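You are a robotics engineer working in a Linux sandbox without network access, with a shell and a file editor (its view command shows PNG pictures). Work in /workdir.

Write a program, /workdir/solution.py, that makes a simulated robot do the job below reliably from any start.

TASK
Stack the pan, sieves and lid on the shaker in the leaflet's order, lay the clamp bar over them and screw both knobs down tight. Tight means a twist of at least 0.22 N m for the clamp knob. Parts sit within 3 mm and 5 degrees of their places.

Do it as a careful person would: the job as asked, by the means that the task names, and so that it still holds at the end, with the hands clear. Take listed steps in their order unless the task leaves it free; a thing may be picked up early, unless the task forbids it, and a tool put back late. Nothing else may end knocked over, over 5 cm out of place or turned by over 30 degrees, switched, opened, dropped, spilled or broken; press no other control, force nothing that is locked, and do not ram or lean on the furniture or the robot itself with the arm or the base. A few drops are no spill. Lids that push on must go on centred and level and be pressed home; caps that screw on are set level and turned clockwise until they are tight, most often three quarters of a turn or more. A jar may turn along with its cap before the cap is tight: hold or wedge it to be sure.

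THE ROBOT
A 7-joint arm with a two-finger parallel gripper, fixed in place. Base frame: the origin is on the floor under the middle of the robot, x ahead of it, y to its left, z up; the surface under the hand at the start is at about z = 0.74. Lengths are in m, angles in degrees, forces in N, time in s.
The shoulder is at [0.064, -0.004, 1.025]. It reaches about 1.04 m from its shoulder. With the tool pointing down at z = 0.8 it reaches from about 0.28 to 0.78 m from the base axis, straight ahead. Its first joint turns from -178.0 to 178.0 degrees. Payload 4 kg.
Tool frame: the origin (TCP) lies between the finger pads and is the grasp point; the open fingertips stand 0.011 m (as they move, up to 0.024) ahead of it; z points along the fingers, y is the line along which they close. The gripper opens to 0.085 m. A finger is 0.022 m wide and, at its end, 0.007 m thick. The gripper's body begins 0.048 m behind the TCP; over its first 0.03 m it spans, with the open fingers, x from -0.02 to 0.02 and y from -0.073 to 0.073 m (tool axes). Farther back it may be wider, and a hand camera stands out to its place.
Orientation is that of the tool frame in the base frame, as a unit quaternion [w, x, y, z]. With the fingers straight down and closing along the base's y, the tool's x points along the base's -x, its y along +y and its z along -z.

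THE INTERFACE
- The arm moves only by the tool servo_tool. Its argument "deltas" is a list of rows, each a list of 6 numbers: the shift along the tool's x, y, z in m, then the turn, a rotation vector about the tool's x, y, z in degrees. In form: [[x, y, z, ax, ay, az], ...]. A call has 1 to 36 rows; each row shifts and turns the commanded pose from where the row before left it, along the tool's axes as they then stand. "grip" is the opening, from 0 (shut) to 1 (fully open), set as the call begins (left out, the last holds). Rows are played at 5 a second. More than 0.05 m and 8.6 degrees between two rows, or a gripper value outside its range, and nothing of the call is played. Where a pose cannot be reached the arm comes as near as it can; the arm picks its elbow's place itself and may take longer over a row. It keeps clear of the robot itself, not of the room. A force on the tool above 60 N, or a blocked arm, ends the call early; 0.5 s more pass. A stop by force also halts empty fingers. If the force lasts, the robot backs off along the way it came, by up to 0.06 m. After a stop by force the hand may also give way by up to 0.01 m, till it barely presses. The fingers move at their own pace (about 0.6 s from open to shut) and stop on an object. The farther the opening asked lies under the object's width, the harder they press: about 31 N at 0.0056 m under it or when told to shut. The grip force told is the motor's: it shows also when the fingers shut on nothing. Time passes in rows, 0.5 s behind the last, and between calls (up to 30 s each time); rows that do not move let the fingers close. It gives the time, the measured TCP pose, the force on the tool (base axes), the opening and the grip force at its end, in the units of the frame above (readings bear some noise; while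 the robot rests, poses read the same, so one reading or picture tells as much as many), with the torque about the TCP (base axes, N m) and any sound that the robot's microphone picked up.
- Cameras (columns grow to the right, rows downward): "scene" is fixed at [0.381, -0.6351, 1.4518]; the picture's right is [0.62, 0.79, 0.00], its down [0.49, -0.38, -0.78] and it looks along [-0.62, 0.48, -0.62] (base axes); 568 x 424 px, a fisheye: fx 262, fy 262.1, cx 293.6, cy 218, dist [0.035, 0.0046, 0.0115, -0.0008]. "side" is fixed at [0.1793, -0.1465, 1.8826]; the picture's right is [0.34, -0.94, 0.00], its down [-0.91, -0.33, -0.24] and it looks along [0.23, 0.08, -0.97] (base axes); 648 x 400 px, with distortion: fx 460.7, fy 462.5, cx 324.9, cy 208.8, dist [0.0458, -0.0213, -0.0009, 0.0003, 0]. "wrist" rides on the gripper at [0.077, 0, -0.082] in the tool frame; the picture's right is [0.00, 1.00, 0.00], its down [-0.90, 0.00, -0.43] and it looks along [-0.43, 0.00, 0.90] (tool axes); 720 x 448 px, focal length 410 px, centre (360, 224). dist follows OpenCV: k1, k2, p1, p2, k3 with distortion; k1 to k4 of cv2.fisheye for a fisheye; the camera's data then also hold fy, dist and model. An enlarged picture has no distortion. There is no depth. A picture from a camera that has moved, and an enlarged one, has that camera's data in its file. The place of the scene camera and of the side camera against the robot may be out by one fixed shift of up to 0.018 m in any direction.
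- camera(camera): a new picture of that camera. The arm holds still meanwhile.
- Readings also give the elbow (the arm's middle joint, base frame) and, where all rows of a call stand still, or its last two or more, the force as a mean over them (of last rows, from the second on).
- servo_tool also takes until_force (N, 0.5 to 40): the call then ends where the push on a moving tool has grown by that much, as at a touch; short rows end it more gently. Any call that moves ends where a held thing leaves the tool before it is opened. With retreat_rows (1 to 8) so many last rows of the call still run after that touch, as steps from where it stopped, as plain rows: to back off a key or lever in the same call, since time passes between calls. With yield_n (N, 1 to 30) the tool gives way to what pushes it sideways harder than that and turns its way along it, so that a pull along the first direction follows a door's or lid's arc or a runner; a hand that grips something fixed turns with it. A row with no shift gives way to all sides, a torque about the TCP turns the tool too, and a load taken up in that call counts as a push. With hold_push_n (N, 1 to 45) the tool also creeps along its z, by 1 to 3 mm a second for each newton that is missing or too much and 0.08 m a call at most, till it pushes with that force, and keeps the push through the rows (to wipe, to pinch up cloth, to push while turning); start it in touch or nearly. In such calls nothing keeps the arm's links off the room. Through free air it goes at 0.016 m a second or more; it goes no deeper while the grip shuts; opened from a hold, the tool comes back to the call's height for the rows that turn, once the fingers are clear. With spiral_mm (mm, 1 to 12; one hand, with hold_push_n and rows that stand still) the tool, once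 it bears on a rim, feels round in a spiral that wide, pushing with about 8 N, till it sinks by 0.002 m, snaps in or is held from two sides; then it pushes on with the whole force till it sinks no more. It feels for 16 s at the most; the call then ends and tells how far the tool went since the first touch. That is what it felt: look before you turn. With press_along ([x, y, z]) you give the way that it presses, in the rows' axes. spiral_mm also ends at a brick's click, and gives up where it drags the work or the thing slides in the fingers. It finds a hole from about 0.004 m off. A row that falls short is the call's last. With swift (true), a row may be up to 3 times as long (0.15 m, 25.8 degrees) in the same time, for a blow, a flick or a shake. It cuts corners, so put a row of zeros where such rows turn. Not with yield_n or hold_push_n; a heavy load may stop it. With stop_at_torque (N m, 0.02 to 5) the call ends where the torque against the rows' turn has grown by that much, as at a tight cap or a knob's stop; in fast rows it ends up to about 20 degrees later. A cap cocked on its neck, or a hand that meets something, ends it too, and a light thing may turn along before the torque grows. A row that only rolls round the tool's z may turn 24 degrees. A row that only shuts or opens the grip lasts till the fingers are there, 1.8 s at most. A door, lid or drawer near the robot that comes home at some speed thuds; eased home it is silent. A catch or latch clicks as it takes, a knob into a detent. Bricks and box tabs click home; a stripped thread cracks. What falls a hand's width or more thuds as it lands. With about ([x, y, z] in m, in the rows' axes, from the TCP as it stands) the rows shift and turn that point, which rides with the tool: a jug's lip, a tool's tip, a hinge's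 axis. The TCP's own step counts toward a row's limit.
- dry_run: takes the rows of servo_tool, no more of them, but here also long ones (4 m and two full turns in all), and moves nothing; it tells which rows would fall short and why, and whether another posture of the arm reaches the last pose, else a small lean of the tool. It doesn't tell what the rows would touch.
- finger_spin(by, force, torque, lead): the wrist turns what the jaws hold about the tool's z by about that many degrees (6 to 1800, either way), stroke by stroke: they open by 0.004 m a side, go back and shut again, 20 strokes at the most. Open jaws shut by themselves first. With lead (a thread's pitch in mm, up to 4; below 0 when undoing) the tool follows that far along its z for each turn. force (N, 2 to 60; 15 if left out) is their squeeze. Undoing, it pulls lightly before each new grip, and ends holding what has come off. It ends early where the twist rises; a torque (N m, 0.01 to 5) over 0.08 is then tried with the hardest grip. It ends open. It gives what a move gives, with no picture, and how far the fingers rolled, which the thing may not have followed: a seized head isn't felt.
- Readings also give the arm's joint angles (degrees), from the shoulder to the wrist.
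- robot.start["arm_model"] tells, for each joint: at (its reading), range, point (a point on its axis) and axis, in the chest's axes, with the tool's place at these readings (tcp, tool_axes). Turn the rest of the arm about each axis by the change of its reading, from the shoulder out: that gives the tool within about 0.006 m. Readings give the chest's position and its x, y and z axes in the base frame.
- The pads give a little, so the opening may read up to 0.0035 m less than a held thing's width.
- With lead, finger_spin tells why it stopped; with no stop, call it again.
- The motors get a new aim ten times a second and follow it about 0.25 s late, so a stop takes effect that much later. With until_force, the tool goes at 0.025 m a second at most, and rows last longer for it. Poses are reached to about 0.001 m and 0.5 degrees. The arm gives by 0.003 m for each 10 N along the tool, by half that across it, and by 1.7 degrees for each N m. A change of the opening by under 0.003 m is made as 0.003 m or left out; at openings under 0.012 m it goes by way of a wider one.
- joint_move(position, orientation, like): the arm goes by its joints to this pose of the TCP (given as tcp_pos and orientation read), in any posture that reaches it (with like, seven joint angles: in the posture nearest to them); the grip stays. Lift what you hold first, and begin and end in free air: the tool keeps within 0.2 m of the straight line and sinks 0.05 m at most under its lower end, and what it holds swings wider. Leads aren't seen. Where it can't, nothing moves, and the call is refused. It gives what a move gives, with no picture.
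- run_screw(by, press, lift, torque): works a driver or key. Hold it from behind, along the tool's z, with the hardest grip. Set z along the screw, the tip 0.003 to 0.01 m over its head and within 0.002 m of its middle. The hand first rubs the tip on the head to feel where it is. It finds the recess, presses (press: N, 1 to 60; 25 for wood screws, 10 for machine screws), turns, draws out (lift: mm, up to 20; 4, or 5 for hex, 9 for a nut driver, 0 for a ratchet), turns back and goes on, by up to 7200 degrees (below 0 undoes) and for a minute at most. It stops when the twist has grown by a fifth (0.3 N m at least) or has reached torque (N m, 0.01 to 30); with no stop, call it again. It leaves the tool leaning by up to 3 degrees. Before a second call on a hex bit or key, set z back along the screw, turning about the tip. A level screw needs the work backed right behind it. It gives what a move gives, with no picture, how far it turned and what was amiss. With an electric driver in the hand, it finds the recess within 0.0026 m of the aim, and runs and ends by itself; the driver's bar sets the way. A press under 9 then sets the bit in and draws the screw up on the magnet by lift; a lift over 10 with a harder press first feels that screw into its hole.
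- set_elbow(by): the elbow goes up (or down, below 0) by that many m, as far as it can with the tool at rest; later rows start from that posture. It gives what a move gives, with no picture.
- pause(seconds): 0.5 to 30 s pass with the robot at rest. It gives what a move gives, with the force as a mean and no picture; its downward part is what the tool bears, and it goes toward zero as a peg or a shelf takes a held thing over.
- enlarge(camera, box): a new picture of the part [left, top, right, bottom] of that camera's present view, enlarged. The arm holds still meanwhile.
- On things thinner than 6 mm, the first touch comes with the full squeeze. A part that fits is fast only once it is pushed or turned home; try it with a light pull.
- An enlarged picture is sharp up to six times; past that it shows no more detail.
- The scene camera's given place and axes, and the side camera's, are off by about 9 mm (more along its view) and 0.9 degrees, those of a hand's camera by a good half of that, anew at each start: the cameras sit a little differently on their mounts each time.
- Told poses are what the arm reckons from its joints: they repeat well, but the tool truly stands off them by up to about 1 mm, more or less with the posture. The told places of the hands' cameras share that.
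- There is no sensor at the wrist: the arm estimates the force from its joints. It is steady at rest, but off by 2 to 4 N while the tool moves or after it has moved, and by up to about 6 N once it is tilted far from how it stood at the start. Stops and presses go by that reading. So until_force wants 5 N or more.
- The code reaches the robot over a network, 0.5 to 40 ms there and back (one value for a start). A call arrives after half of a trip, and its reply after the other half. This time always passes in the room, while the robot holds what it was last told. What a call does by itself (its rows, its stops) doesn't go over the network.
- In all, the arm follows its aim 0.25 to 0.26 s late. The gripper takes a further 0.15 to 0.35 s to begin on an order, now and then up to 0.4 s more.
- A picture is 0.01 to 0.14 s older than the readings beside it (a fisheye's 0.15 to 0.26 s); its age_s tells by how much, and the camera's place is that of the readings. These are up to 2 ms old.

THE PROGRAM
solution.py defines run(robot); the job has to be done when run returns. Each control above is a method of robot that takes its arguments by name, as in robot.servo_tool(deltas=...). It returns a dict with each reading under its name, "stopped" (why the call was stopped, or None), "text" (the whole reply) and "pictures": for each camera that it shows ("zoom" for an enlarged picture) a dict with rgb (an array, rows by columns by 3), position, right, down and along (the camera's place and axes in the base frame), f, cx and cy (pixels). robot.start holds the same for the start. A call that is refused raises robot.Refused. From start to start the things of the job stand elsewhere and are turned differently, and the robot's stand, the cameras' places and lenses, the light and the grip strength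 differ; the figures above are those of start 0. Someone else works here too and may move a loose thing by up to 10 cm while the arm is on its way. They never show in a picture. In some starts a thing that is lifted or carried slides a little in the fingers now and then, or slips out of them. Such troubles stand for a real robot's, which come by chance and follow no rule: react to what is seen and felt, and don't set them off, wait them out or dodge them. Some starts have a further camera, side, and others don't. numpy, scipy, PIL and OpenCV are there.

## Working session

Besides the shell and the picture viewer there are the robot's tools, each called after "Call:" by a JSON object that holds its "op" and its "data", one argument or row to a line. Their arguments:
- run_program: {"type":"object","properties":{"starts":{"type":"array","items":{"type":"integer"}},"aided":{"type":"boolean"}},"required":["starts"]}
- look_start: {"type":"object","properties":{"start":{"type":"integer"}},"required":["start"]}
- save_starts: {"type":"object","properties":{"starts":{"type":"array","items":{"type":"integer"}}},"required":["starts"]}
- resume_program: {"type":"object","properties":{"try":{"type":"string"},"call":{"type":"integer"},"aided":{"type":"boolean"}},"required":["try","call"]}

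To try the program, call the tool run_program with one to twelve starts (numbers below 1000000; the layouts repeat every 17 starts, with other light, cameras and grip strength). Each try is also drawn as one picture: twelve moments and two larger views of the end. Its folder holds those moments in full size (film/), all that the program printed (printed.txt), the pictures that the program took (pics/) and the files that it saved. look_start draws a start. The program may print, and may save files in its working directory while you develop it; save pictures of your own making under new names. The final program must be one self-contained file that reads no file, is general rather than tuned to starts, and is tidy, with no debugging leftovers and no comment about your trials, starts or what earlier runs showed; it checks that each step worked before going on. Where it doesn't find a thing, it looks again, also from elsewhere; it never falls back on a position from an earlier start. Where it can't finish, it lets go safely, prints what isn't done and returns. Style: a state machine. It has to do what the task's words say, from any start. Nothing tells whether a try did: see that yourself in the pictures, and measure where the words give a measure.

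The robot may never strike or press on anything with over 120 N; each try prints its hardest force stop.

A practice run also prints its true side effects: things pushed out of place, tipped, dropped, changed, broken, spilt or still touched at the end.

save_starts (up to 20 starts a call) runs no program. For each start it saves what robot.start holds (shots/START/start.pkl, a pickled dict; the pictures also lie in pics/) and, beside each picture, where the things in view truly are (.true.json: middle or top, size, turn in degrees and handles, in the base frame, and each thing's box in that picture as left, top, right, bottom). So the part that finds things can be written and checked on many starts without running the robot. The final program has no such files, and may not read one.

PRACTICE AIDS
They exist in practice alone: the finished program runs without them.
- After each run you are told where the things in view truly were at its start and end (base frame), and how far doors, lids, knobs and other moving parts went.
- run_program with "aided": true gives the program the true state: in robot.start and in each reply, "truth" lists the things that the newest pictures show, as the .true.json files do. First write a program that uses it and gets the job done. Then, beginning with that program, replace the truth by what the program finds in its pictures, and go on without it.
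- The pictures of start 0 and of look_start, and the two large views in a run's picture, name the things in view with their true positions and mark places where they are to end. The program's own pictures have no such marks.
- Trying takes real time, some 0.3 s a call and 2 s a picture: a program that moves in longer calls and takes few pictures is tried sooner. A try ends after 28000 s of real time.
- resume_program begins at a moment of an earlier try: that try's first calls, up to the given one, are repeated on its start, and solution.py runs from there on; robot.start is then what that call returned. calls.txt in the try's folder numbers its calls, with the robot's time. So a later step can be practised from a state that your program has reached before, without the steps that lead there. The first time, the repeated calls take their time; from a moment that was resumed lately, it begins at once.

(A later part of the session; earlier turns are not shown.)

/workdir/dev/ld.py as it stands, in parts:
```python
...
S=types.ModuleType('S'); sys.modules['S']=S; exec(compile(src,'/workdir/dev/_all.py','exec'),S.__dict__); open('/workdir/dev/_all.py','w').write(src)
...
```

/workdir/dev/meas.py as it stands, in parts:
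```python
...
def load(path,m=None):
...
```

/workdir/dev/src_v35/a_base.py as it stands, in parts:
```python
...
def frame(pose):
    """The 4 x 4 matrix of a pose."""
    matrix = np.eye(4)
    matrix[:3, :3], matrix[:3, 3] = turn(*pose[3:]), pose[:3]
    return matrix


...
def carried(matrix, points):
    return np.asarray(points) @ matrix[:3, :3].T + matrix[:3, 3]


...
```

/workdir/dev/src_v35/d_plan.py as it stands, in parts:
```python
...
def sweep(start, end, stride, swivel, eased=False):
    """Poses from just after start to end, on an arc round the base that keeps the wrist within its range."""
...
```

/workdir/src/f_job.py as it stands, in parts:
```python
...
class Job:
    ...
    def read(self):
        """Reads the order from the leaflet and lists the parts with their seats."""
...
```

Call:
{"op": "run_program", "data": {
  "starts": [179,180,181,182,183,184,185,186,187,188]
}}

```text
start 179: the program ran to its end; ended at 1023 s after 331 calls; force stops 0; side effects: none; picture: runs/044_start179/film.png
truly, at the start (base frame, m): catch pan middle [0.476, -0.022, 0.752], turned 82.0 degrees; purple sieve middle [0.314, 0.152, 0.752], turned -75.0 degrees; blue sieve middle [0.545, -0.331, 0.752], turned 168.0 degrees; green sieve middle [0.536, 0.166, 0.752], turned 94.0 degrees; yellow sieve middle [0.308, -0.609, 0.752], turned -162.0 degrees; orange sieve middle [0.429, 0.137, 0.752], turned -94.0 degrees; red sieve middle [0.514, -0.58, 0.752], turned 65.0 degrees; white sieve middle [0.304, -0.274, 0.752], turned -91.0 degrees; sieve lid middle [0.326, -0.457, 0.754], turned -65.0 degrees; clamp bar middle [0.654, -0.214, 0.746], turned 10.0 degrees; clamp knob middle [0.541, -0.461, 0.75], turned -23.0 degrees;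 clamp knob middle [0.294, 0.017, 0.75], turned -70.0 degrees
truly, at the end (base frame, m): catch pan middle [0.441, -0.2, 0.808], turned 28.0 degrees; purple sieve middle [0.44, -0.201, 0.826], turned 170.0 degrees; blue sieve middle [0.441, -0.2, 0.844], turned 114.0 degrees; green sieve middle [0.441, -0.2, 0.862], turned -2.0 degrees; yellow sieve middle [0.441, -0.201, 0.88], turned -173.0 degrees; orange sieve middle [0.441, -0.2, 0.898], turned -153.0 degrees; red sieve middle [0.441, -0.2, 0.916], turned 124.0 degrees; white sieve middle [0.44, -0.2, 0.934], turned -65.0 degrees; sieve lid middle [0.44, -0.2, 0.953], turned -35.0 degrees; clamp bar middle [0.441, -0.2, 0.957], turned -90.0 degrees; clamp knob middle [0.44, -0.275, 0.973], turned -81.0 degrees; clamp knob middle [0.44, -0.125, 0.973], turned -121.0 degrees
Setback in CARRY: stopped in row 6: the held thing left the tool

start 180: the program ran to its end; ended at 954 s after 300 calls; force stops 0; side effects: none; picture: runs/044_start180/film.png
truly, at the start (base frame, m): catch pan middle [0.455, 0.161, 0.752], turned 74.0 degrees; purple sieve middle [0.578, 0.228, 0.752], turned -109.0 degrees; blue sieve middle [0.582, -0.246, 0.752], turned 77.0 degrees; green sieve middle [0.718, -0.046, 0.752], turned -71.0 degrees; yellow sieve middle [0.379, -0.455, 0.752], turned -148.0 degrees; orange sieve middle [0.612, 0.394, 0.752], turned 150.0 degrees; red sieve middle [0.717, -0.45, 0.752], turned -39.0 degrees; white sieve middle [0.389, -0.133, 0.752], turned -34.0 degrees; sieve lid middle [0.577, -0.439, 0.754], turned 143.0 degrees; clamp bar middle [0.726, -0.215, 0.746], turned 43.0 degrees; clamp knob middle [0.44, -0.241, 0.75], turned 3.0 degrees; clamp knob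 middle [0.447, 0.254, 0.75], turned 52.0 degrees
truly, at the end (base frame, m): catch pan middle [0.541, -0.05, 0.808], turned -22.0 degrees; purple sieve middle [0.541, -0.05, 0.826], turned 143.0 degrees; blue sieve middle [0.541, -0.05, 0.844], turned 16.0 degrees; green sieve middle [0.54, -0.05, 0.862], turned -149.0 degrees; yellow sieve middle [0.54, -0.05, 0.88], turned -160.0 degrees; orange sieve middle [0.541, -0.05, 0.898], turned 71.0 degrees; red sieve middle [0.541, -0.05, 0.916], turned -37.0 degrees; white sieve middle [0.54, -0.049, 0.934], turned -45.0 degrees; sieve lid middle [0.54, -0.05, 0.953], turned 179.0 degrees; clamp bar middle [0.539, -0.051, 0.957], turned -90.0 degrees; clamp knob middle [0.54, -0.125, 0.973], turned 11.0 degrees; clamp knob middle [0.54, 0.025, 0.973], turned -37.0 degrees

start 181: the program ran to its end; ended at 970 s after 308 calls; force stops 0; side effects: none; picture: runs/044_start181/film.png
truly, at the start (base frame, m): catch pan middle [0.619, 0.031, 0.752], turned 48.0 degrees; purple sieve middle [0.328, 0.254, 0.752], turned 43.0 degrees; blue sieve middle [0.741, -0.126, 0.752], turned -157.0 degrees; green sieve middle [0.61, 0.212, 0.752], turned -74.0 degrees; yellow sieve middle [0.372, -0.558, 0.752], turned -80.0 degrees; orange sieve middle [0.473, 0.137, 0.752], turned 73.0 degrees; red sieve middle [0.76, -0.259, 0.752], turned -103.0 degrees; white sieve middle [0.358, 0.083, 0.752], turned -173.0 degrees; sieve lid middle [0.4, -0.285, 0.754], turned 157.0 degrees; clamp bar middle [0.599, -0.313, 0.746], turned -78.0 degrees; clamp knob middle [0.355, -0.187, 0.75], turned -28.0 degrees; clamp knob middle [0.645, -0.152, 0.75], turned -69.0 degrees
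truly, at the end (base frame, m): catch pan middle [0.49, -0.151, 0.808], turned -13.0 degrees; purple sieve middle [0.491, -0.151, 0.826], turned -88.0 degrees; blue sieve middle [0.491, -0.151, 0.844], turned 126.0 degrees; green sieve middle [0.491, -0.151, 0.862], turned -175.0 degrees; yellow sieve middle [0.491, -0.151, 0.88], turned -87.0 degrees; orange sieve middle [0.49, -0.151, 0.898], turned 13.0 degrees; red sieve middle [0.491, -0.151, 0.916], turned -60.0 degrees; white sieve middle [0.491, -0.151, 0.934], turned 132.0 degrees; sieve lid middle [0.491, -0.15, 0.953], turned -107.0 degrees; clamp bar middle [0.49, -0.151, 0.957], turned -91.0 degrees; clamp knob middle [0.49, -0.225, 0.973], turned -79.0 degrees; clamp knob middle [0.49, -0.075, 0.973], turned -116.0 degrees

start 182: the program ran to its end; ended at 987 s after 323 calls; force stops 0; side effects: none; picture: runs/044_start182/film.png
truly, at the start (base frame, m): catch pan middle [0.556, 0.107, 0.752], turned -143.0 degrees; purple sieve middle [0.229, -0.082, 0.752], turned 81.0 degrees; blue sieve middle [0.482, -0.305, 0.752], turned -117.0 degrees; green sieve middle [0.534, 0.236, 0.752], turned -100.0 degrees; yellow sieve middle [0.258, -0.377, 0.752], turned -148.0 degrees; orange sieve middle [0.294, 0.166, 0.752], turned -91.0 degrees; red sieve middle [0.662, -0.206, 0.752], turned -14.0 degrees; white sieve middle [0.336, 0.048, 0.752], turned -71.0 degrees; sieve lid middle [0.392, -0.429, 0.754], turned -70.0 degrees; clamp bar middle [0.566, -0.505, 0.746], turned -170.0 degrees; clamp knob middle [0.263, -0.235, 0.75], turned 154.0 degrees; clamp knob middle [0.534, -0.18, 0.75], turned -164.0 degrees
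truly, at the end (base frame, m): catch pan middle [0.391, -0.151, 0.808], turned 149.0 degrees; purple sieve middle [0.39, -0.151, 0.826], turned 26.0 degrees; blue sieve middle [0.39, -0.151, 0.844], turned -166.0 degrees; green sieve middle [0.389, -0.151, 0.862], turned 160.0 degrees; yellow sieve middle [0.39, -0.151, 0.88], turned -148.0 degrees; orange sieve middle [0.39, -0.152, 0.898], turned -179.0 degrees; red sieve middle [0.39, -0.151, 0.916], turned -39.0 degrees; white sieve middle [0.39, -0.151, 0.934], turned -149.0 degrees; sieve lid middle [0.39, -0.151, 0.953], turned -37.0 degrees; clamp bar middle [0.389, -0.151, 0.957], turned 90.0 degrees; clamp knob middle [0.39, -0.075, 0.973], turned 116.0 degrees; clamp knob middle [0.39, -0.225, 0.973], turned 155.0 degrees

start 183: the program ran to its end; ended at 1012 s after 319 calls; force stops 0; side effects: none; picture: runs/044_start183/film.png
truly, at the start (base frame, m): catch pan middle [0.525, 0.372, 0.752], turned 103.0 degrees; purple sieve middle [0.222, 0.029, 0.752], turned -12.0 degrees; blue sieve middle [0.282, -0.202, 0.752], turned 176.0 degrees; green sieve middle [0.314, 0.154, 0.752], turned -7.0 degrees; yellow sieve middle [0.292, -0.328, 0.752], turned -138.0 degrees; orange sieve middle [0.365, 0.262, 0.752], turned -102.0 degrees; red sieve middle [0.557, -0.43, 0.752], turned 127.0 degrees; white sieve middle [0.246, 0.281, 0.752], turned 157.0 degrees; sieve lid middle [0.389, -0.449, 0.754], turned 96.0 degrees; clamp bar middle [0.57, -0.24, 0.746], turned -86.0 degrees; clamp knob middle [0.184, -0.169, 0.75], turned -175.0 degrees; clamp knob middle [0.502, 0.084, 0.75], turned 78.0 degrees
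truly, at the end (base frame, m): catch pan middle [0.39, -0.001, 0.808], turned 6.0 degrees; purple sieve middle [0.391, 0.0, 0.826], turned -71.0 degrees; blue sieve middle [0.39, -0.001, 0.844], turned 136.0 degrees; green sieve middle [0.39, 0.0, 0.862], turned -116.0 degrees; yellow sieve middle [0.39, 0.0, 0.88], turned 0.0 degrees; orange sieve middle [0.39, 0.0, 0.898], turned -102.0 degrees; red sieve middle [0.39, -0.001, 0.916], turned 127.0 degrees; white sieve middle [0.39, 0.0, 0.934], turned 62.0 degrees; sieve lid middle [0.39, 0.0, 0.953], turned 149.0 degrees; clamp bar middle [0.39, 0.001, 0.957], turned -90.0 degrees; clamp knob middle [0.39, -0.075, 0.973], turned -168.0 degrees; clamp knob middle [0.39, 0.075, 0.973], turned 35.0 degrees
Setback in PICK: the green sieve is not gripped

start 184: the program ran to its end; ended at 1011 s after 318 calls; force stops 0; side effects: none; picture: runs/044_start184/film.png
truly, at the start (base frame, m): catch pan middle [0.373, 0.401, 0.752], turned 83.0 degrees; purple sieve middle [0.246, 0.321, 0.752], turned 46.0 degrees; blue sieve middle [0.673, -0.268, 0.752], turned 89.0 degrees; green sieve middle [0.53, 0.268, 0.752], turned -130.0 degrees; yellow sieve middle [0.475, -0.203, 0.752], turned -89.0 degrees; orange sieve middle [0.399, 0.163, 0.752], turned -103.0 degrees; red sieve middle [0.43, -0.429, 0.752], turned -121.0 degrees; white sieve middle [0.256, 0.087, 0.752], turned -20.0 degrees; sieve lid middle [0.308, -0.372, 0.754], turned 90.0 degrees; clamp bar middle [0.6, -0.025, 0.746], turned -137.0 degrees; clamp knob middle [0.626, -0.15, 0.75], turned -135.0 degrees; clamp knob middle [0.239, 0.209, 0.75], turned 96.0 degrees
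truly, at the end (base frame, m): catch pan middle [0.391, -0.05, 0.808], turned -26.0 degrees; purple sieve middle [0.39, -0.05, 0.826], turned -101.0 degrees; blue sieve middle [0.39, -0.05, 0.844], turned 28.0 degrees; green sieve middle [0.39, -0.051, 0.862], turned 121.0 degrees; yellow sieve middle [0.39, -0.05, 0.88], turned -131.0 degrees; orange sieve middle [0.39, -0.051, 0.898], turned -170.0 degrees; red sieve middle [0.39, -0.051, 0.916], turned -116.0 degrees; white sieve middle [0.39, -0.051, 0.934], turned -94.0 degrees; sieve lid middle [0.39, -0.05, 0.953], turned 139.0 degrees; clamp bar middle [0.39, -0.05, 0.957], turned 90.0 degrees; clamp knob middle [0.39, 0.025, 0.973], turned -146.0 degrees; clamp knob middle [0.39, -0.125, 0.973], turned 10.0 degrees
Setback in PICK: the lid is not gripped

start 185: the program ran to its end; ended at 983 s after 313 calls; force stops 0; side effects: none; picture: runs/044_start185/film.png
truly, at the start (base frame, m): catch pan middle [0.605, 0.136, 0.752], turned 54.0 degrees; purple sieve middle [0.341, 0.398, 0.752], turned 17.0 degrees; blue sieve middle [0.468, -0.235, 0.752], turned 43.0 degrees; green sieve middle [0.531, 0.313, 0.752], turned -114.0 degrees; yellow sieve middle [0.598, -0.234, 0.752], turned -86.0 degrees; orange sieve middle [0.342, 0.052, 0.752], turned 139.0 degrees; red sieve middle [0.778, -0.202, 0.752], turned -67.0 degrees; white sieve middle [0.391, 0.231, 0.752], turned 41.0 degrees; sieve lid middle [0.47, -0.42, 0.754], turned -12.0 degrees; clamp bar middle [0.738, -0.013, 0.746], turned -180.0 degrees; clamp knob middle [0.363, -0.148, 0.75], turned 87.0 degrees; clamp knob middle [0.65, 0.242, 0.75], turned -85.0 degrees
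truly, at the end (base frame, m): catch pan middle [0.491, 0.001, 0.808], turned -17.0 degrees; purple sieve middle [0.49, 0.0, 0.826], turned 47.0 degrees; blue sieve middle [0.491, 0.0, 0.844], turned 156.0 degrees; green sieve middle [0.491, -0.001, 0.862], turned 133.0 degrees; yellow sieve middle [0.491, 0.0, 0.88], turned 3.0 degrees; orange sieve middle [0.49, 0.0, 0.898], turned -174.0 degrees; red sieve middle [0.491, 0.001, 0.916], turned -74.0 degrees; white sieve middle [0.491, 0.0, 0.934], turned 39.0 degrees; sieve lid middle [0.491, 0.0, 0.953], turned 36.0 degrees; clamp bar middle [0.491, 0.0, 0.957], turned 90.0 degrees; clamp knob middle [0.49, 0.075, 0.973], turned 84.0 degrees; clamp knob middle [0.49, -0.075, 0.973], turned 179.0 degrees

start 186: the program ran to its end; ended at 994 s after 310 calls; force stops 0; side effects: none; picture: runs/044_start186/film.png
truly, at the start (base frame, m): catch pan middle [0.59, 0.15, 0.752], turned 12.0 degrees; purple sieve middle [0.386, 0.25, 0.752], turned -176.0 degrees; blue sieve middle [0.755, -0.245, 0.752], turned -19.0 degrees; green sieve middle [0.524, 0.302, 0.752], turned -147.0 degrees; yellow sieve middle [0.367, -0.412, 0.752], turned -98.0 degrees; orange sieve middle [0.416, 0.133, 0.752], turned -95.0 degrees; red sieve middle [0.752, -0.378, 0.752], turned -25.0 degrees; white sieve middle [0.33, 0.02, 0.752], turned -10.0 degrees; sieve lid middle [0.44, -0.271, 0.754], turned 102.0 degrees; clamp bar middle [0.698, -0.061, 0.746], turned 66.0 degrees; clamp knob middle [0.321, -0.19, 0.75], turned 38.0 degrees; clamp knob middle [0.302, -0.125, 0.75], turned 49.0 degrees
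truly, at the end (base frame, m): catch pan middle [0.441, -0.05, 0.808], turned -59.0 degrees; purple sieve middle [0.441, -0.051, 0.826], turned 64.0 degrees; blue sieve middle [0.441, -0.051, 0.844], turned -133.0 degrees; green sieve middle [0.441, -0.051, 0.862], turned 105.0 degrees; yellow sieve middle [0.441, -0.05, 0.88], turned -111.0 degrees; orange sieve middle [0.441, -0.051, 0.898], turned -154.0 degrees; red sieve middle [0.44, -0.051, 0.916], turned -17.0 degrees; white sieve middle [0.44, -0.05, 0.934], turned -90.0 degrees; sieve lid middle [0.439, -0.05, 0.953], turned 132.0 degrees; clamp bar middle [0.44, -0.05, 0.957], turned -90.0 degrees; clamp knob middle [0.44, -0.125, 0.973], turned 53.0 degrees; clamp knob middle [0.44, 0.025, 0.973], turned 136.0 degrees

start 187: the program ran to its end; ended at 981 s after 308 calls; force stops 0; side effects: none; picture: runs/044_start187/film.png
truly, at the start (base frame, m): catch pan middle [0.474, 0.138, 0.752], turned -76.0 degrees; purple sieve middle [0.291, 0.157, 0.752], turned 165.0 degrees; blue sieve middle [0.427, -0.28, 0.752], turned -178.0 degrees; green sieve middle [0.524, 0.349, 0.752], turned 147.0 degrees; yellow sieve middle [0.265, -0.241, 0.752], turned 42.0 degrees; orange sieve middle [0.302, 0.282, 0.752], turned -4.0 degrees; red sieve middle [0.455, -0.453, 0.752], turned 48.0 degrees; white sieve middle [0.257, 0.007, 0.752], turned 48.0 degrees; sieve lid middle [0.308, -0.462, 0.754], turned -167.0 degrees; clamp bar middle [0.663, -0.223, 0.746], turned 159.0 degrees; clamp knob middle [0.272, -0.099, 0.75], turned -111.0 degrees; clamp knob middle [0.626, -0.021, 0.75], turned 107.0 degrees
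truly, at the end (base frame, m): catch pan middle [0.39, -0.099, 0.808], turned -154.0 degrees; purple sieve middle [0.39, -0.099, 0.826], turned 74.0 degrees; blue sieve middle [0.391, -0.099, 0.844], turned 145.0 degrees; green sieve middle [0.39, -0.099, 0.862], turned 33.0 degrees; yellow sieve middle [0.39, -0.099, 0.88], turned 0.0 degrees; orange sieve middle [0.391, -0.099, 0.898], turned -93.0 degrees; red sieve middle [0.39, -0.099, 0.916], turned 56.0 degrees; white sieve middle [0.39, -0.098, 0.934], turned 29.0 degrees; sieve lid middle [0.39, -0.099, 0.953], turned -125.0 degrees; clamp bar middle [0.39, -0.1, 0.957], turned 90.0 degrees; clamp knob middle [0.39, -0.175, 0.973], turned -76.0 degrees; clamp knob middle [0.39, -0.025, 0.973], turned 68.0 degrees

start 188: the program ran to its end; ended at 986 s after 310 calls; force stops 0; side effects: none; picture: runs/044_start188/film.png
truly, at the start (base frame, m): catch pan middle [0.488, 0.206, 0.752], turned -31.0 degrees; purple sieve middle [0.38, 0.382, 0.752], turned -73.0 degrees; blue sieve middle [0.37, -0.139, 0.752], turned -30.0 degrees; green sieve middle [0.587, 0.348, 0.752], turned 3.0 degrees; yellow sieve middle [0.583, -0.175, 0.752], turned -12.0 degrees; orange sieve middle [0.359, 0.131, 0.752], turned -57.0 degrees; red sieve middle [0.607, -0.343, 0.752], turned -70.0 degrees; white sieve middle [0.628, -0.047, 0.752], turned -161.0 degrees; sieve lid middle [0.439, -0.265, 0.754], turned -112.0 degrees; clamp bar middle [0.816, -0.188, 0.746], turned -108.0 degrees; clamp knob middle [0.322, 0.0, 0.75], turned 84.0 degrees; clamp knob middle [0.704, 0.105, 0.75], turned 25.0 degrees
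truly, at the end (base frame, m): catch pan middle [0.491, 0.0, 0.808], turned -116.0 degrees; purple sieve middle [0.491, 0.0, 0.826], turned -36.0 degrees; blue sieve middle [0.49, 0.0, 0.844], turned -108.0 degrees; green sieve middle [0.489, 0.0, 0.862], turned -112.0 degrees; yellow sieve middle [0.49, 0.0, 0.88], turned 72.0 degrees; orange sieve middle [0.49, 0.001, 0.898], turned -40.0 degrees; red sieve middle [0.49, 0.0, 0.916], turned -77.0 degrees; white sieve middle [0.49, 0.0, 0.934], turned 169.0 degrees; sieve lid middle [0.49, 0.001, 0.953], turned -77.0 degrees; clamp bar middle [0.491, -0.001, 0.957], turned -90.0 degrees; clamp knob middle [0.49, 0.075, 0.973], turned 82.0 degrees; clamp knob middle [0.49, -0.075, 0.973], turned -122.0 degrees
```

View /workdir/runs/044_start179/film.png

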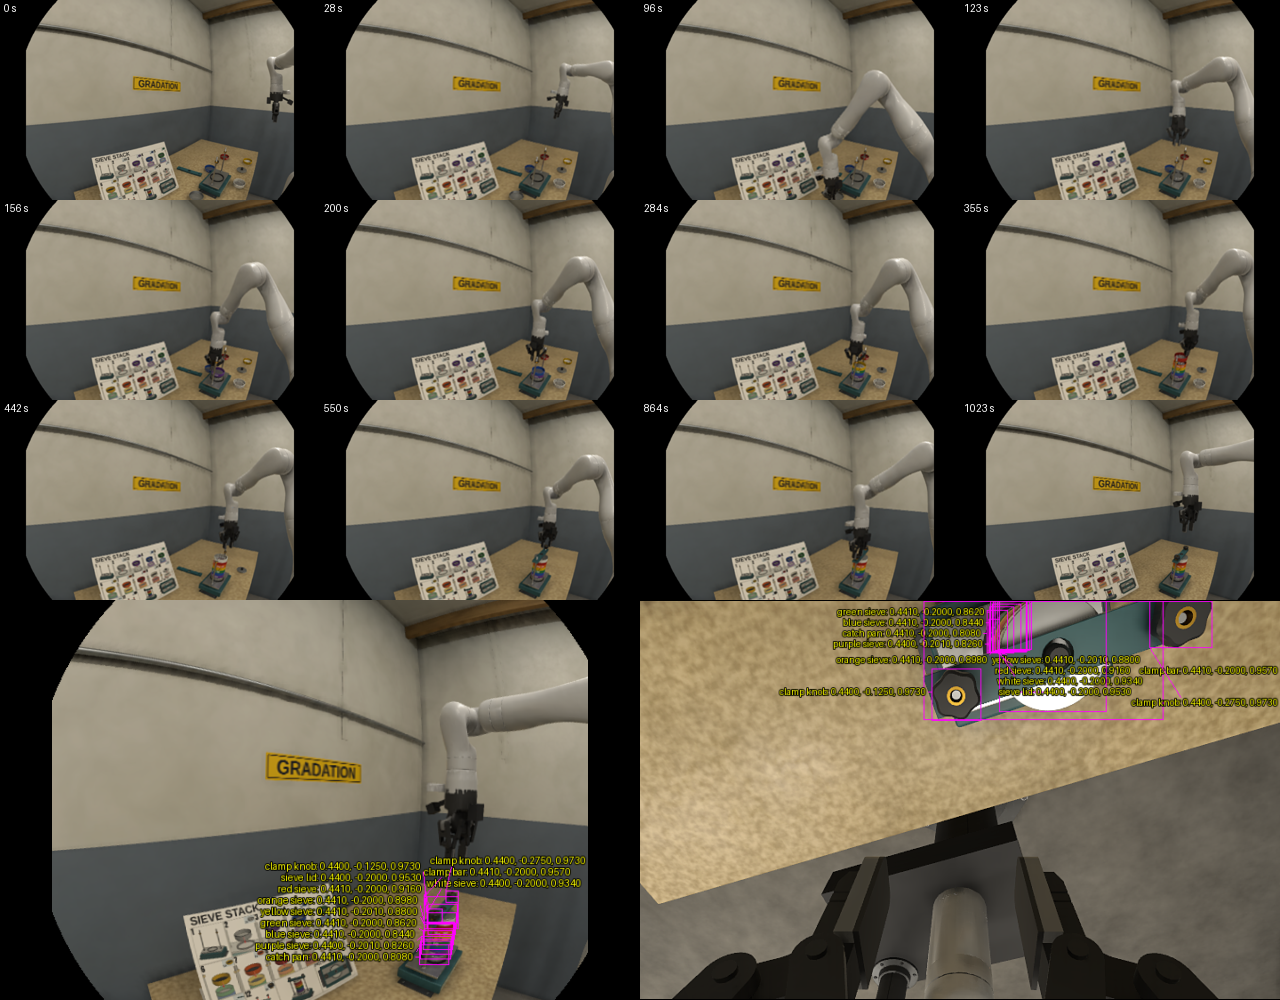

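```bash
cd /workdir && ls runs/044_start183 runs/044_start183/pics | head -40 && ls runs/044_start183/pics | wc -l && grep -c . runs/044_start183/calls.txt && sed -n 85,125p runs/044_start183/calls.txt | awk '{printf "%s:%s ", $1, substr($4,1,3)}'; echo; sed -n 185,225p runs/044_start184/calls.txt | awk '{printf "%s:%s ", $1, substr($4,1,3)}'
```

```text
runs/044_start183:
calls.txt
film
film.png
pics
printed.txt
solution.py

runs/044_start183/pics:
000_scene.json
000_scene.png
000_side.json
000_side.png
000_wrist.json
000_wrist.png
002_wrist.json
002_wrist.png
006_wrist.json
006_wrist.png
009_wrist.json
009_wrist.png
011_wrist.json
011_wrist.png
014_wrist.json
014_wrist.png
016_wrist.json
016_wrist.png
019_wrist.json
019_wrist.png
022_wrist.json
022_wrist.png
025_wrist.json
025_wrist.png
027_wrist.json
027_wrist.png
030_wrist.json
030_wrist.png
035_wrist.json
035_wrist.png
043_wrist.json
136
319
85:ser 86:ser 87:cam 88:ser 89:ser 90:ser 91:ser 92:ser 93:ser 94:ser 95:cam 96:ser 97:cam 98:ser 99:cam 100:ser 101:ser 102:cam 103:ser 104:ser 105:ser 106:ser 107:ser 108:cam 109:ser 110:ser 111:ser 112:ser 113:cam 114:ser 115:ser 116:ser 117:ser 118:ser 119:cam 120:ser 121:ser 122:ser 123:cam 124:ser 125:ser 
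185:ser 186:ser 187:ser 188:cam 189:ser 190:ser 191:ser 192:ser 193:cam 194:ser 195:ser 196:ser 197:ser 198:ser 199:ser 200:ser 201:cam 202:ser 203:cam 204:ser 205:cam 206:ser 207:ser 208:cam 209:ser 210:ser 211:ser 212:ser 213:ser 214:cam 215:ser 216:ser 217:ser 218:ser 219:cam 220:ser 221:ser 222:ser 223:ser 224:ser 225:cam 
```

```bash
cd /workdir && for s in 179 183 184; do echo $s; awk '{printf "%s", (substr($4,1,3)=="cam") ? " ["$1"] " : (substr($4,1,3)=="ser" ? "." : substr($4,1,1))}' runs/044_start$s/calls.txt | cut -c1-760; echo; ls runs/044_start$s/pics | grep png | cut -c1-3 | tr '\n' ' '; echo; done; cat runs/044_start183/pics/043_wrist.json | head -c 600
```

```text
179
. [2] j. [5] . [7] . [9] . [11] . [13] . [15] . [17] . [19] . [21] . [23] j.. [27] ..... [33] ... [37] ..... [43] ... [47] ..... [53] .... [58] ..... [64] ... [68] ..... [74] ... [78] ..... [84] ... [88] ..... [94] .... [99] ..... [105] ... [109] ..... [115] .... [120] ..... [126] ... [130] ..... [136] .... [141] ..... [147] ... [151] ..... [157] .... [162] ..... [168] .. [171] ..... [177] .... [182] . [184] . [186] .. [189] ..... [195] .... [200] ..... [206] .... [211] ..... [217] .... [222] ..... [228] ... [232] ..... [238] .... [243] ..... [249] .. [252] ..... [258] .... [263] .....ffff [273] ............... [289] .. [292] ..... [298] .... [303] .....ffff [313] .............. [328] ..j

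000 000 000 002 007 009 012 014 017 019 022 024 027 030 036 044 049 056 062 069 075 082 087 094 099 106 111 117 123 130 135 141 147 154 158 165 170 177 181 188 194 200 203 210 215 218 220 223 230 235 241 247 253 259 265 269 276 281 287 291 297 302 316 333 336 342 347 361 376 
183
. [2] j. [5] . [7] . [9] . [11] . [13] . [15] . [17] . [19] . [21] . [23] .. [26] ..... [32] .... [37] ..... [43] ... [47] ..... [53] ... [57] ..... [63] ... [67] ..... [73] ... [77] ..... [83] ... [87] ....... [95] . [97] . [99] .. [102] ..... [108] .... [113] ..... [119] ... [123] ..... [129] .... [134] ..... [140] ... [144] ..... [150] .... [155] ..... [161] ... [165] ..... [171] .... [176] ..... [182] ... [186] ..... [192] .... [197] ..... [203] .... [208] ..... [214] .... [219] ..... [225] ... [229] ..... [235] .... [240] ..... [246] .. [249] ..... [255] .... [260] .....ffff [270] .......... [281] .. [284] ..... [290] ... [294] .....ffff [304] ........... [316] ..j

000 000 000 002 006 009 011 014 016 019 022 025 027 030 035 043 049 057 062 069 074 081 086 093 098 105 110 119 122 124 128 134 140 147 151 158 164 170 175 182 187 194 198 205 210 217 221 228 233 239 245 251 257 263 267 274 279 286 289 295 301 314 325 329 335 339 352 364 
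184
. [2] .j. [6] . [8] . [10] . [12] . [14] . [16] . [18] . [20] . [22] . [24] .. [27] ..... [33] .... [38] ..... [44] ... [48] ..... [54] .... [59] ..... [65] ... [69] ..... [75] .... [80] ..... [86] ... [90] ..... [96] .... [101] ..... [107] ... [111] ..... [117] ... [121] ..... [127] ... [131] ..... [137] ... [141] ..... [147] ... [151] ..... [157] .... [162] ..... [168] ... [172] ..... [178] ... [182] ..... [188] .... [193] ....... [201] . [203] . [205] .. [208] ..... [214] .... [219] ..... [225] ... [229] ..... [235] .... [240] ..... [246] .. [249] ..... [255] .... [260] .....ffff [270] .......... [281] .. [284] ..... [290] .... [295] .....ffff [305] ......... [315] ..j

000 000 000 002 008 010 013 015 018 020 023 025 028 031 036 044 050 058 063 070 077 084 088 095 101 108 113 120 126 132 137 143 148 155 159 166 170 177 181 188 194 200 205 211 216 222 228 236 239 241 244 251 256 262 267 273 278 285 288 295 300 313 324 327 334 339 352 362 
{"position": [0.5851, 0.4684, 0.9225], "right": [0.6256, -0.7801, 0.0019], "down": [-0.6326, -0.5057, 0.5866], "along": [-0.4566, -0.3682, -0.8099], "f": 409.6, "cx": 360.0, "cy": 224.0, "age_s": 0.023}
```

```bash
cd /workdir && python3 - <<'E'
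import cv2,glob,numpy as np
def row(s,first,n=5):
    fs=[f for f in sorted(glob.glob(f'runs/044_start{s}/pics/*_wrist.png')) if int(f.split('/')[-1][:3])>=first][:n]
    ims=[]
    for f in fs:
        im=cv2.resize(cv2.imread(f),(360,224)); cv2.putText(im,f'{s}/{f.split("/")[-1][:3]}',(4,16),0,0.55,(0,255,255),2); ims.append(im)
    return np.hstack(ims)
cv2.imwrite('/tmp/setbacks.png',np.vstack([row(179,203),row(183,110),row(184,228)]))
E
```

```text
(no output)
```

View /tmp/setbacks.png

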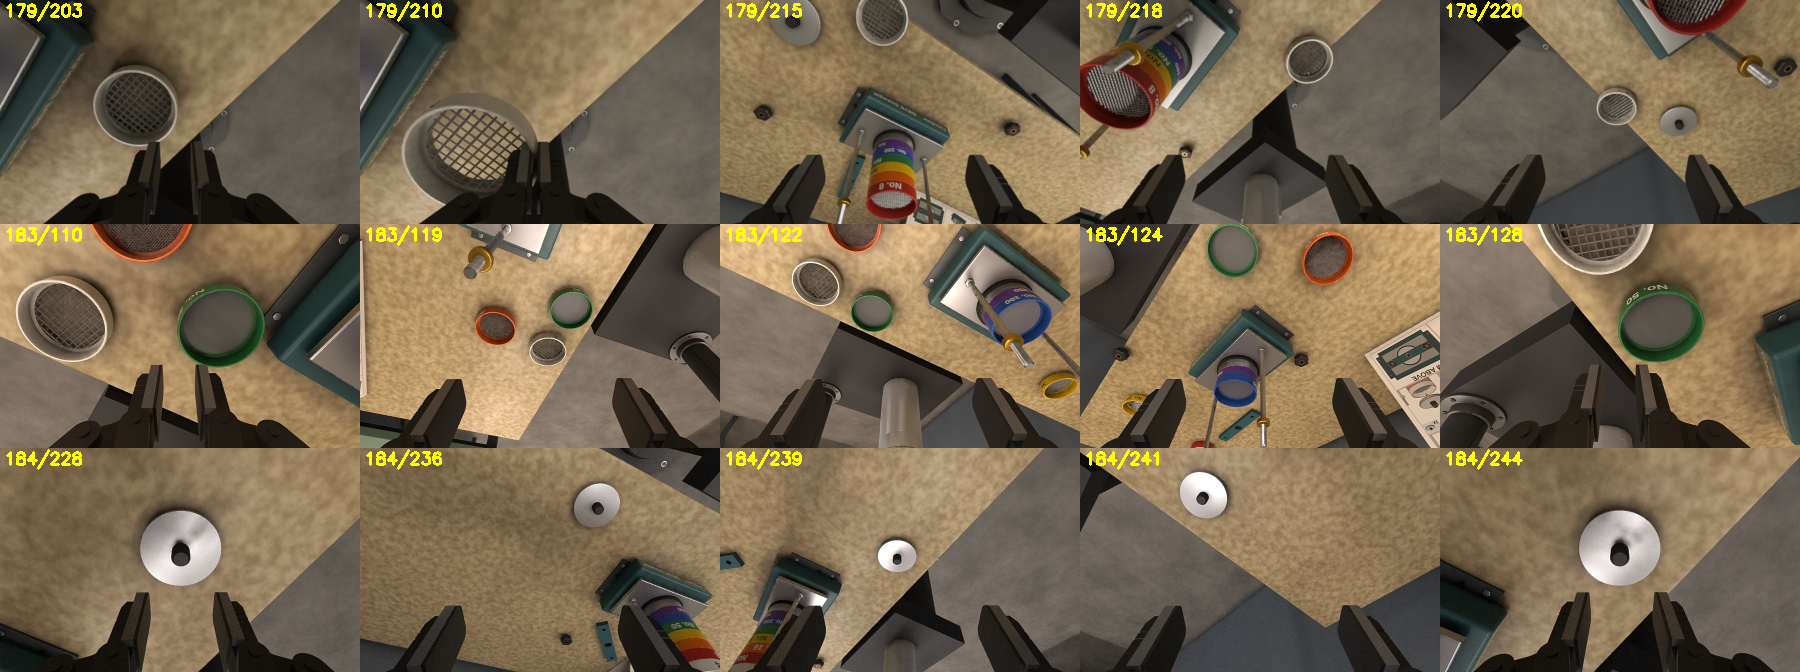

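```bash
cd /workdir/dev && cat jb.py ld.py | head -60; cat > t80.py <<'E'
from jb import *
import glob,re
from scipy.spatial import ConvexHull
for run in sorted(glob.glob('/workdir/runs/043_start*'))+sorted(glob.glob('/workdir/runs/039_start*'))[:7]:
    snaps=pickle.load(open(run+'/snaps.pkl','rb')); txt=open(run+'/out.txt').read()
    P={int(m[1]):np.array(m[2].split(),float)/[1e3,1e3,1e3,1,1,1] for m in re.finditer(r'#(\d+) servo .*? t\d+ \[([^\]]*)\]',txt)}
    keys=sorted(snaps); out=[]
    for c,c2 in zip(keys,keys[1:]):
        st,d,parts,i=pickle.loads(snaps[c])
        if st!='CARRY': continue
        e=ConvexHull(d['top'][:,:2]).equations; dist=lambda p:-(e[:,:2]@p[:2]+e[:,2]).max()
        way=[P[k] for k in range(c,c2+1) if k in P]
        pts=[S.carried(S.frame(q)@d['hold'],np.zeros(3)) for a,b in zip(way,way[1:]) for q in [a,*S.sweep(a,b,0.01,4)]]
        if not pts: continue
        d0,dm=dist(parts[i]['pose']),min(map(dist,pts))
        if dm<0.08: out.append('%s %.0f>%.0f'%(parts[i]['name'].split()[0],d0*1e3,dm*1e3))
    print(run[-3:],'edge x %.3f'%d['top'][:,0].min(),out)
E
python3 t80.py
```

```text
from ld import *
K=dict(SIEVE=S.SIEVE,PAN=S.PAN,LID=S.LID,BAR=S.BAR,KNOB=S.KNOB)
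class FakeArm:
    def __init__(s,pose,gap): s.set(pose); s.gap=gap
    def set(s,pose): s.pose=np.array(pose,float); s.tool=S.frame(s.pose)
def job_at(run,call,pose=None,gap=0.02):
    snaps=pickle.load(open(glob.glob(f'/workdir/runs/{run}')[0]+'/snaps.pkl','rb'))
    name,d,parts,at=pickle.loads(snaps[call])
    j=S.Job.__new__(S.Job); j.__dict__.update(d); j.grip=S.Grip(**j.grip) if isinstance(j.grip,dict) else None
    j.parts=[S.Part(**{k:v for k,v in {'colour':S.GREY,**p,'kind':K[p['kind']]}.items() if k in S.Part.__dataclass_fields__}) for p in parts]
    j.part=None if at is None else j.parts[at]
    j.arm=FakeArm(pose if pose is not None else [0.45,0,1.1,0,0,0],gap)
    return j,name
import sys,glob,pickle,types,numpy as np,cv2,time
np.set_printoptions(suppress=True,precision=4,linewidth=200)
src=''.join(open(f).read() for f in sorted(glob.glob('/workdir/src/*.py')))
S=types.ModuleType('S'); sys.modules['S']=S; exec(compile(src,'/workdir/dev/_all.py','exec'),S.__dict__); open('/workdir/dev/_all.py','w').write(src)
def toolof(r):
    q=r['orientation']; T=np.eye(4); T[:3,:3]=S.Rotation.from_quat([q[1],q[2],q[3],q[0]]).as_matrix()@S.TOOL_DOWN; T[:3,3]=r['tcp_pos']; return T
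def mkview(p,r,mount=np.zeros(6)):
    return S.View(p,toolof(r),r['finger_gap'],mount)
def survey(path):
    log=pickle.load(open(path,'rb'))
    V={l[0]:mkview(l[1],l[2]) for l in log}
    h=S.wood_hue(list(V.values()))
    for v in V.values(): v.balance(h)
    T={}
    for l in log:
        for t in l[3] or []: T[(t['name'],tuple(t['centre']))]=t
    return V,h,list(T.values())
SURV=['/workdir/runs/006_start2/log.pkl']+sorted(glob.glob('/workdir/runs/010_*/log.pkl'))
def mont(ims,out='/workdir/v/a.png',cols=2,size=(720,448)):
    L=[]
    for n,im in ims:
        im=cv2.resize(np.ascontiguousarray(im),size); cv2.putText(im,str(n),(5,20),0,0.6,(255,255,0),2); L.append(im)
    while len(L)%cols: L.append(np.zeros_like(L[0]))
    cv2.imwrite(out,np.vstack([np.hstack(L[i:i+cols]) for i in range(0,len(L),cols)])[...,::-1])

def calibrated(path):
    V,h,T=survey(path); m,z=pickle.load(open('/workdir/dev/M2.pkl','rb'))[path]
    for v in V.values(): v.remount(m)
    return V,z,T
class Run:
    def __init__(s,name):
        s.dir=glob.glob(f'/workdir/runs/{name}')[0]; s.log=pickle.load(open(s.dir+'/log.pkl','rb'))
        s.files=[f for f in sorted(glob.glob(s.dir+'/pics/*_wrist.png')+glob.glob(s.dir+'/pics/*_zoom.png'),key=lambda f:int(f.split('/')[-1].split('_')[0])) if '/000_' not in f]
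        s.files=s.files[-len(s.log):]; s.last=s.log[-1]
    def view(s,i):
        e=s.log[i]; p=dict(e['pic']); p['rgb']=cv2.imread(s.files[i])[...,::-1].copy()
        v=S.View(p,e['tool'],e['gap'],s.last['mount']); v.balance(s.last['wood']); return v
def draw(v,items,k=1,gamma=0.75):
    im=cv2.resize((255*(v.rgb/255.)**gamma).astype('u1'),None,fx=k,fy=k,interpolation=cv2.INTER_CUBIC)
    for (o,p),c in zip(items,[(255,0,255),(0,255,0),(0,255,255),(255,0,0)]*5):
        if p is None: continue
        M=S.frame(p)
        for q in v.pixels(S.carried(M,o(S.local(M,v.eye))[0])): cv2.circle(im,tuple(int(a) for a in ((q.clip(-1e4,1e4)+.5)*k-.5).round()),1,c,-1)
    return im
def f(p): return np.r_[np.array(p[:3])*1000,p[3:]].round(1)
169 edge x 0.230 ['knob 72>64']
170 edge x 0.170 []
171 edge x 0.280 ['orange 78>78', 'knob 41>53']
172 edge x 0.175 []
173 edge x 0.330 []
174 edge x 0.280 ['knob 70>67']
175 edge x 0.380 ['blue 67>66', 'white 55>54', 'knob 53>53']
176 edge x 0.330 ['white 75>75', 'knob 38>38']
177 edge x 0.230 ['white 59>69']
178 edge x 0.330 ['yellow 73>72']
157 edge x 0.280 ['purple 4>3', 'white 51>50', 'knob 68>69']
158 edge x 0.380 ['blue 66>66', 'white 54>55', 'knob 53>53']
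159 edge x 0.330 ['white 75>76', 'knob 39>39']
160 edge x 0.230 ['white 58>70']
161 edge x 0.330 ['yellow 73>72']
162 edge x 0.225 ['white 76>76', 'knob 63>77']
163 edge x 0.330 ['yellow 49>48', 'white 59>59']
```

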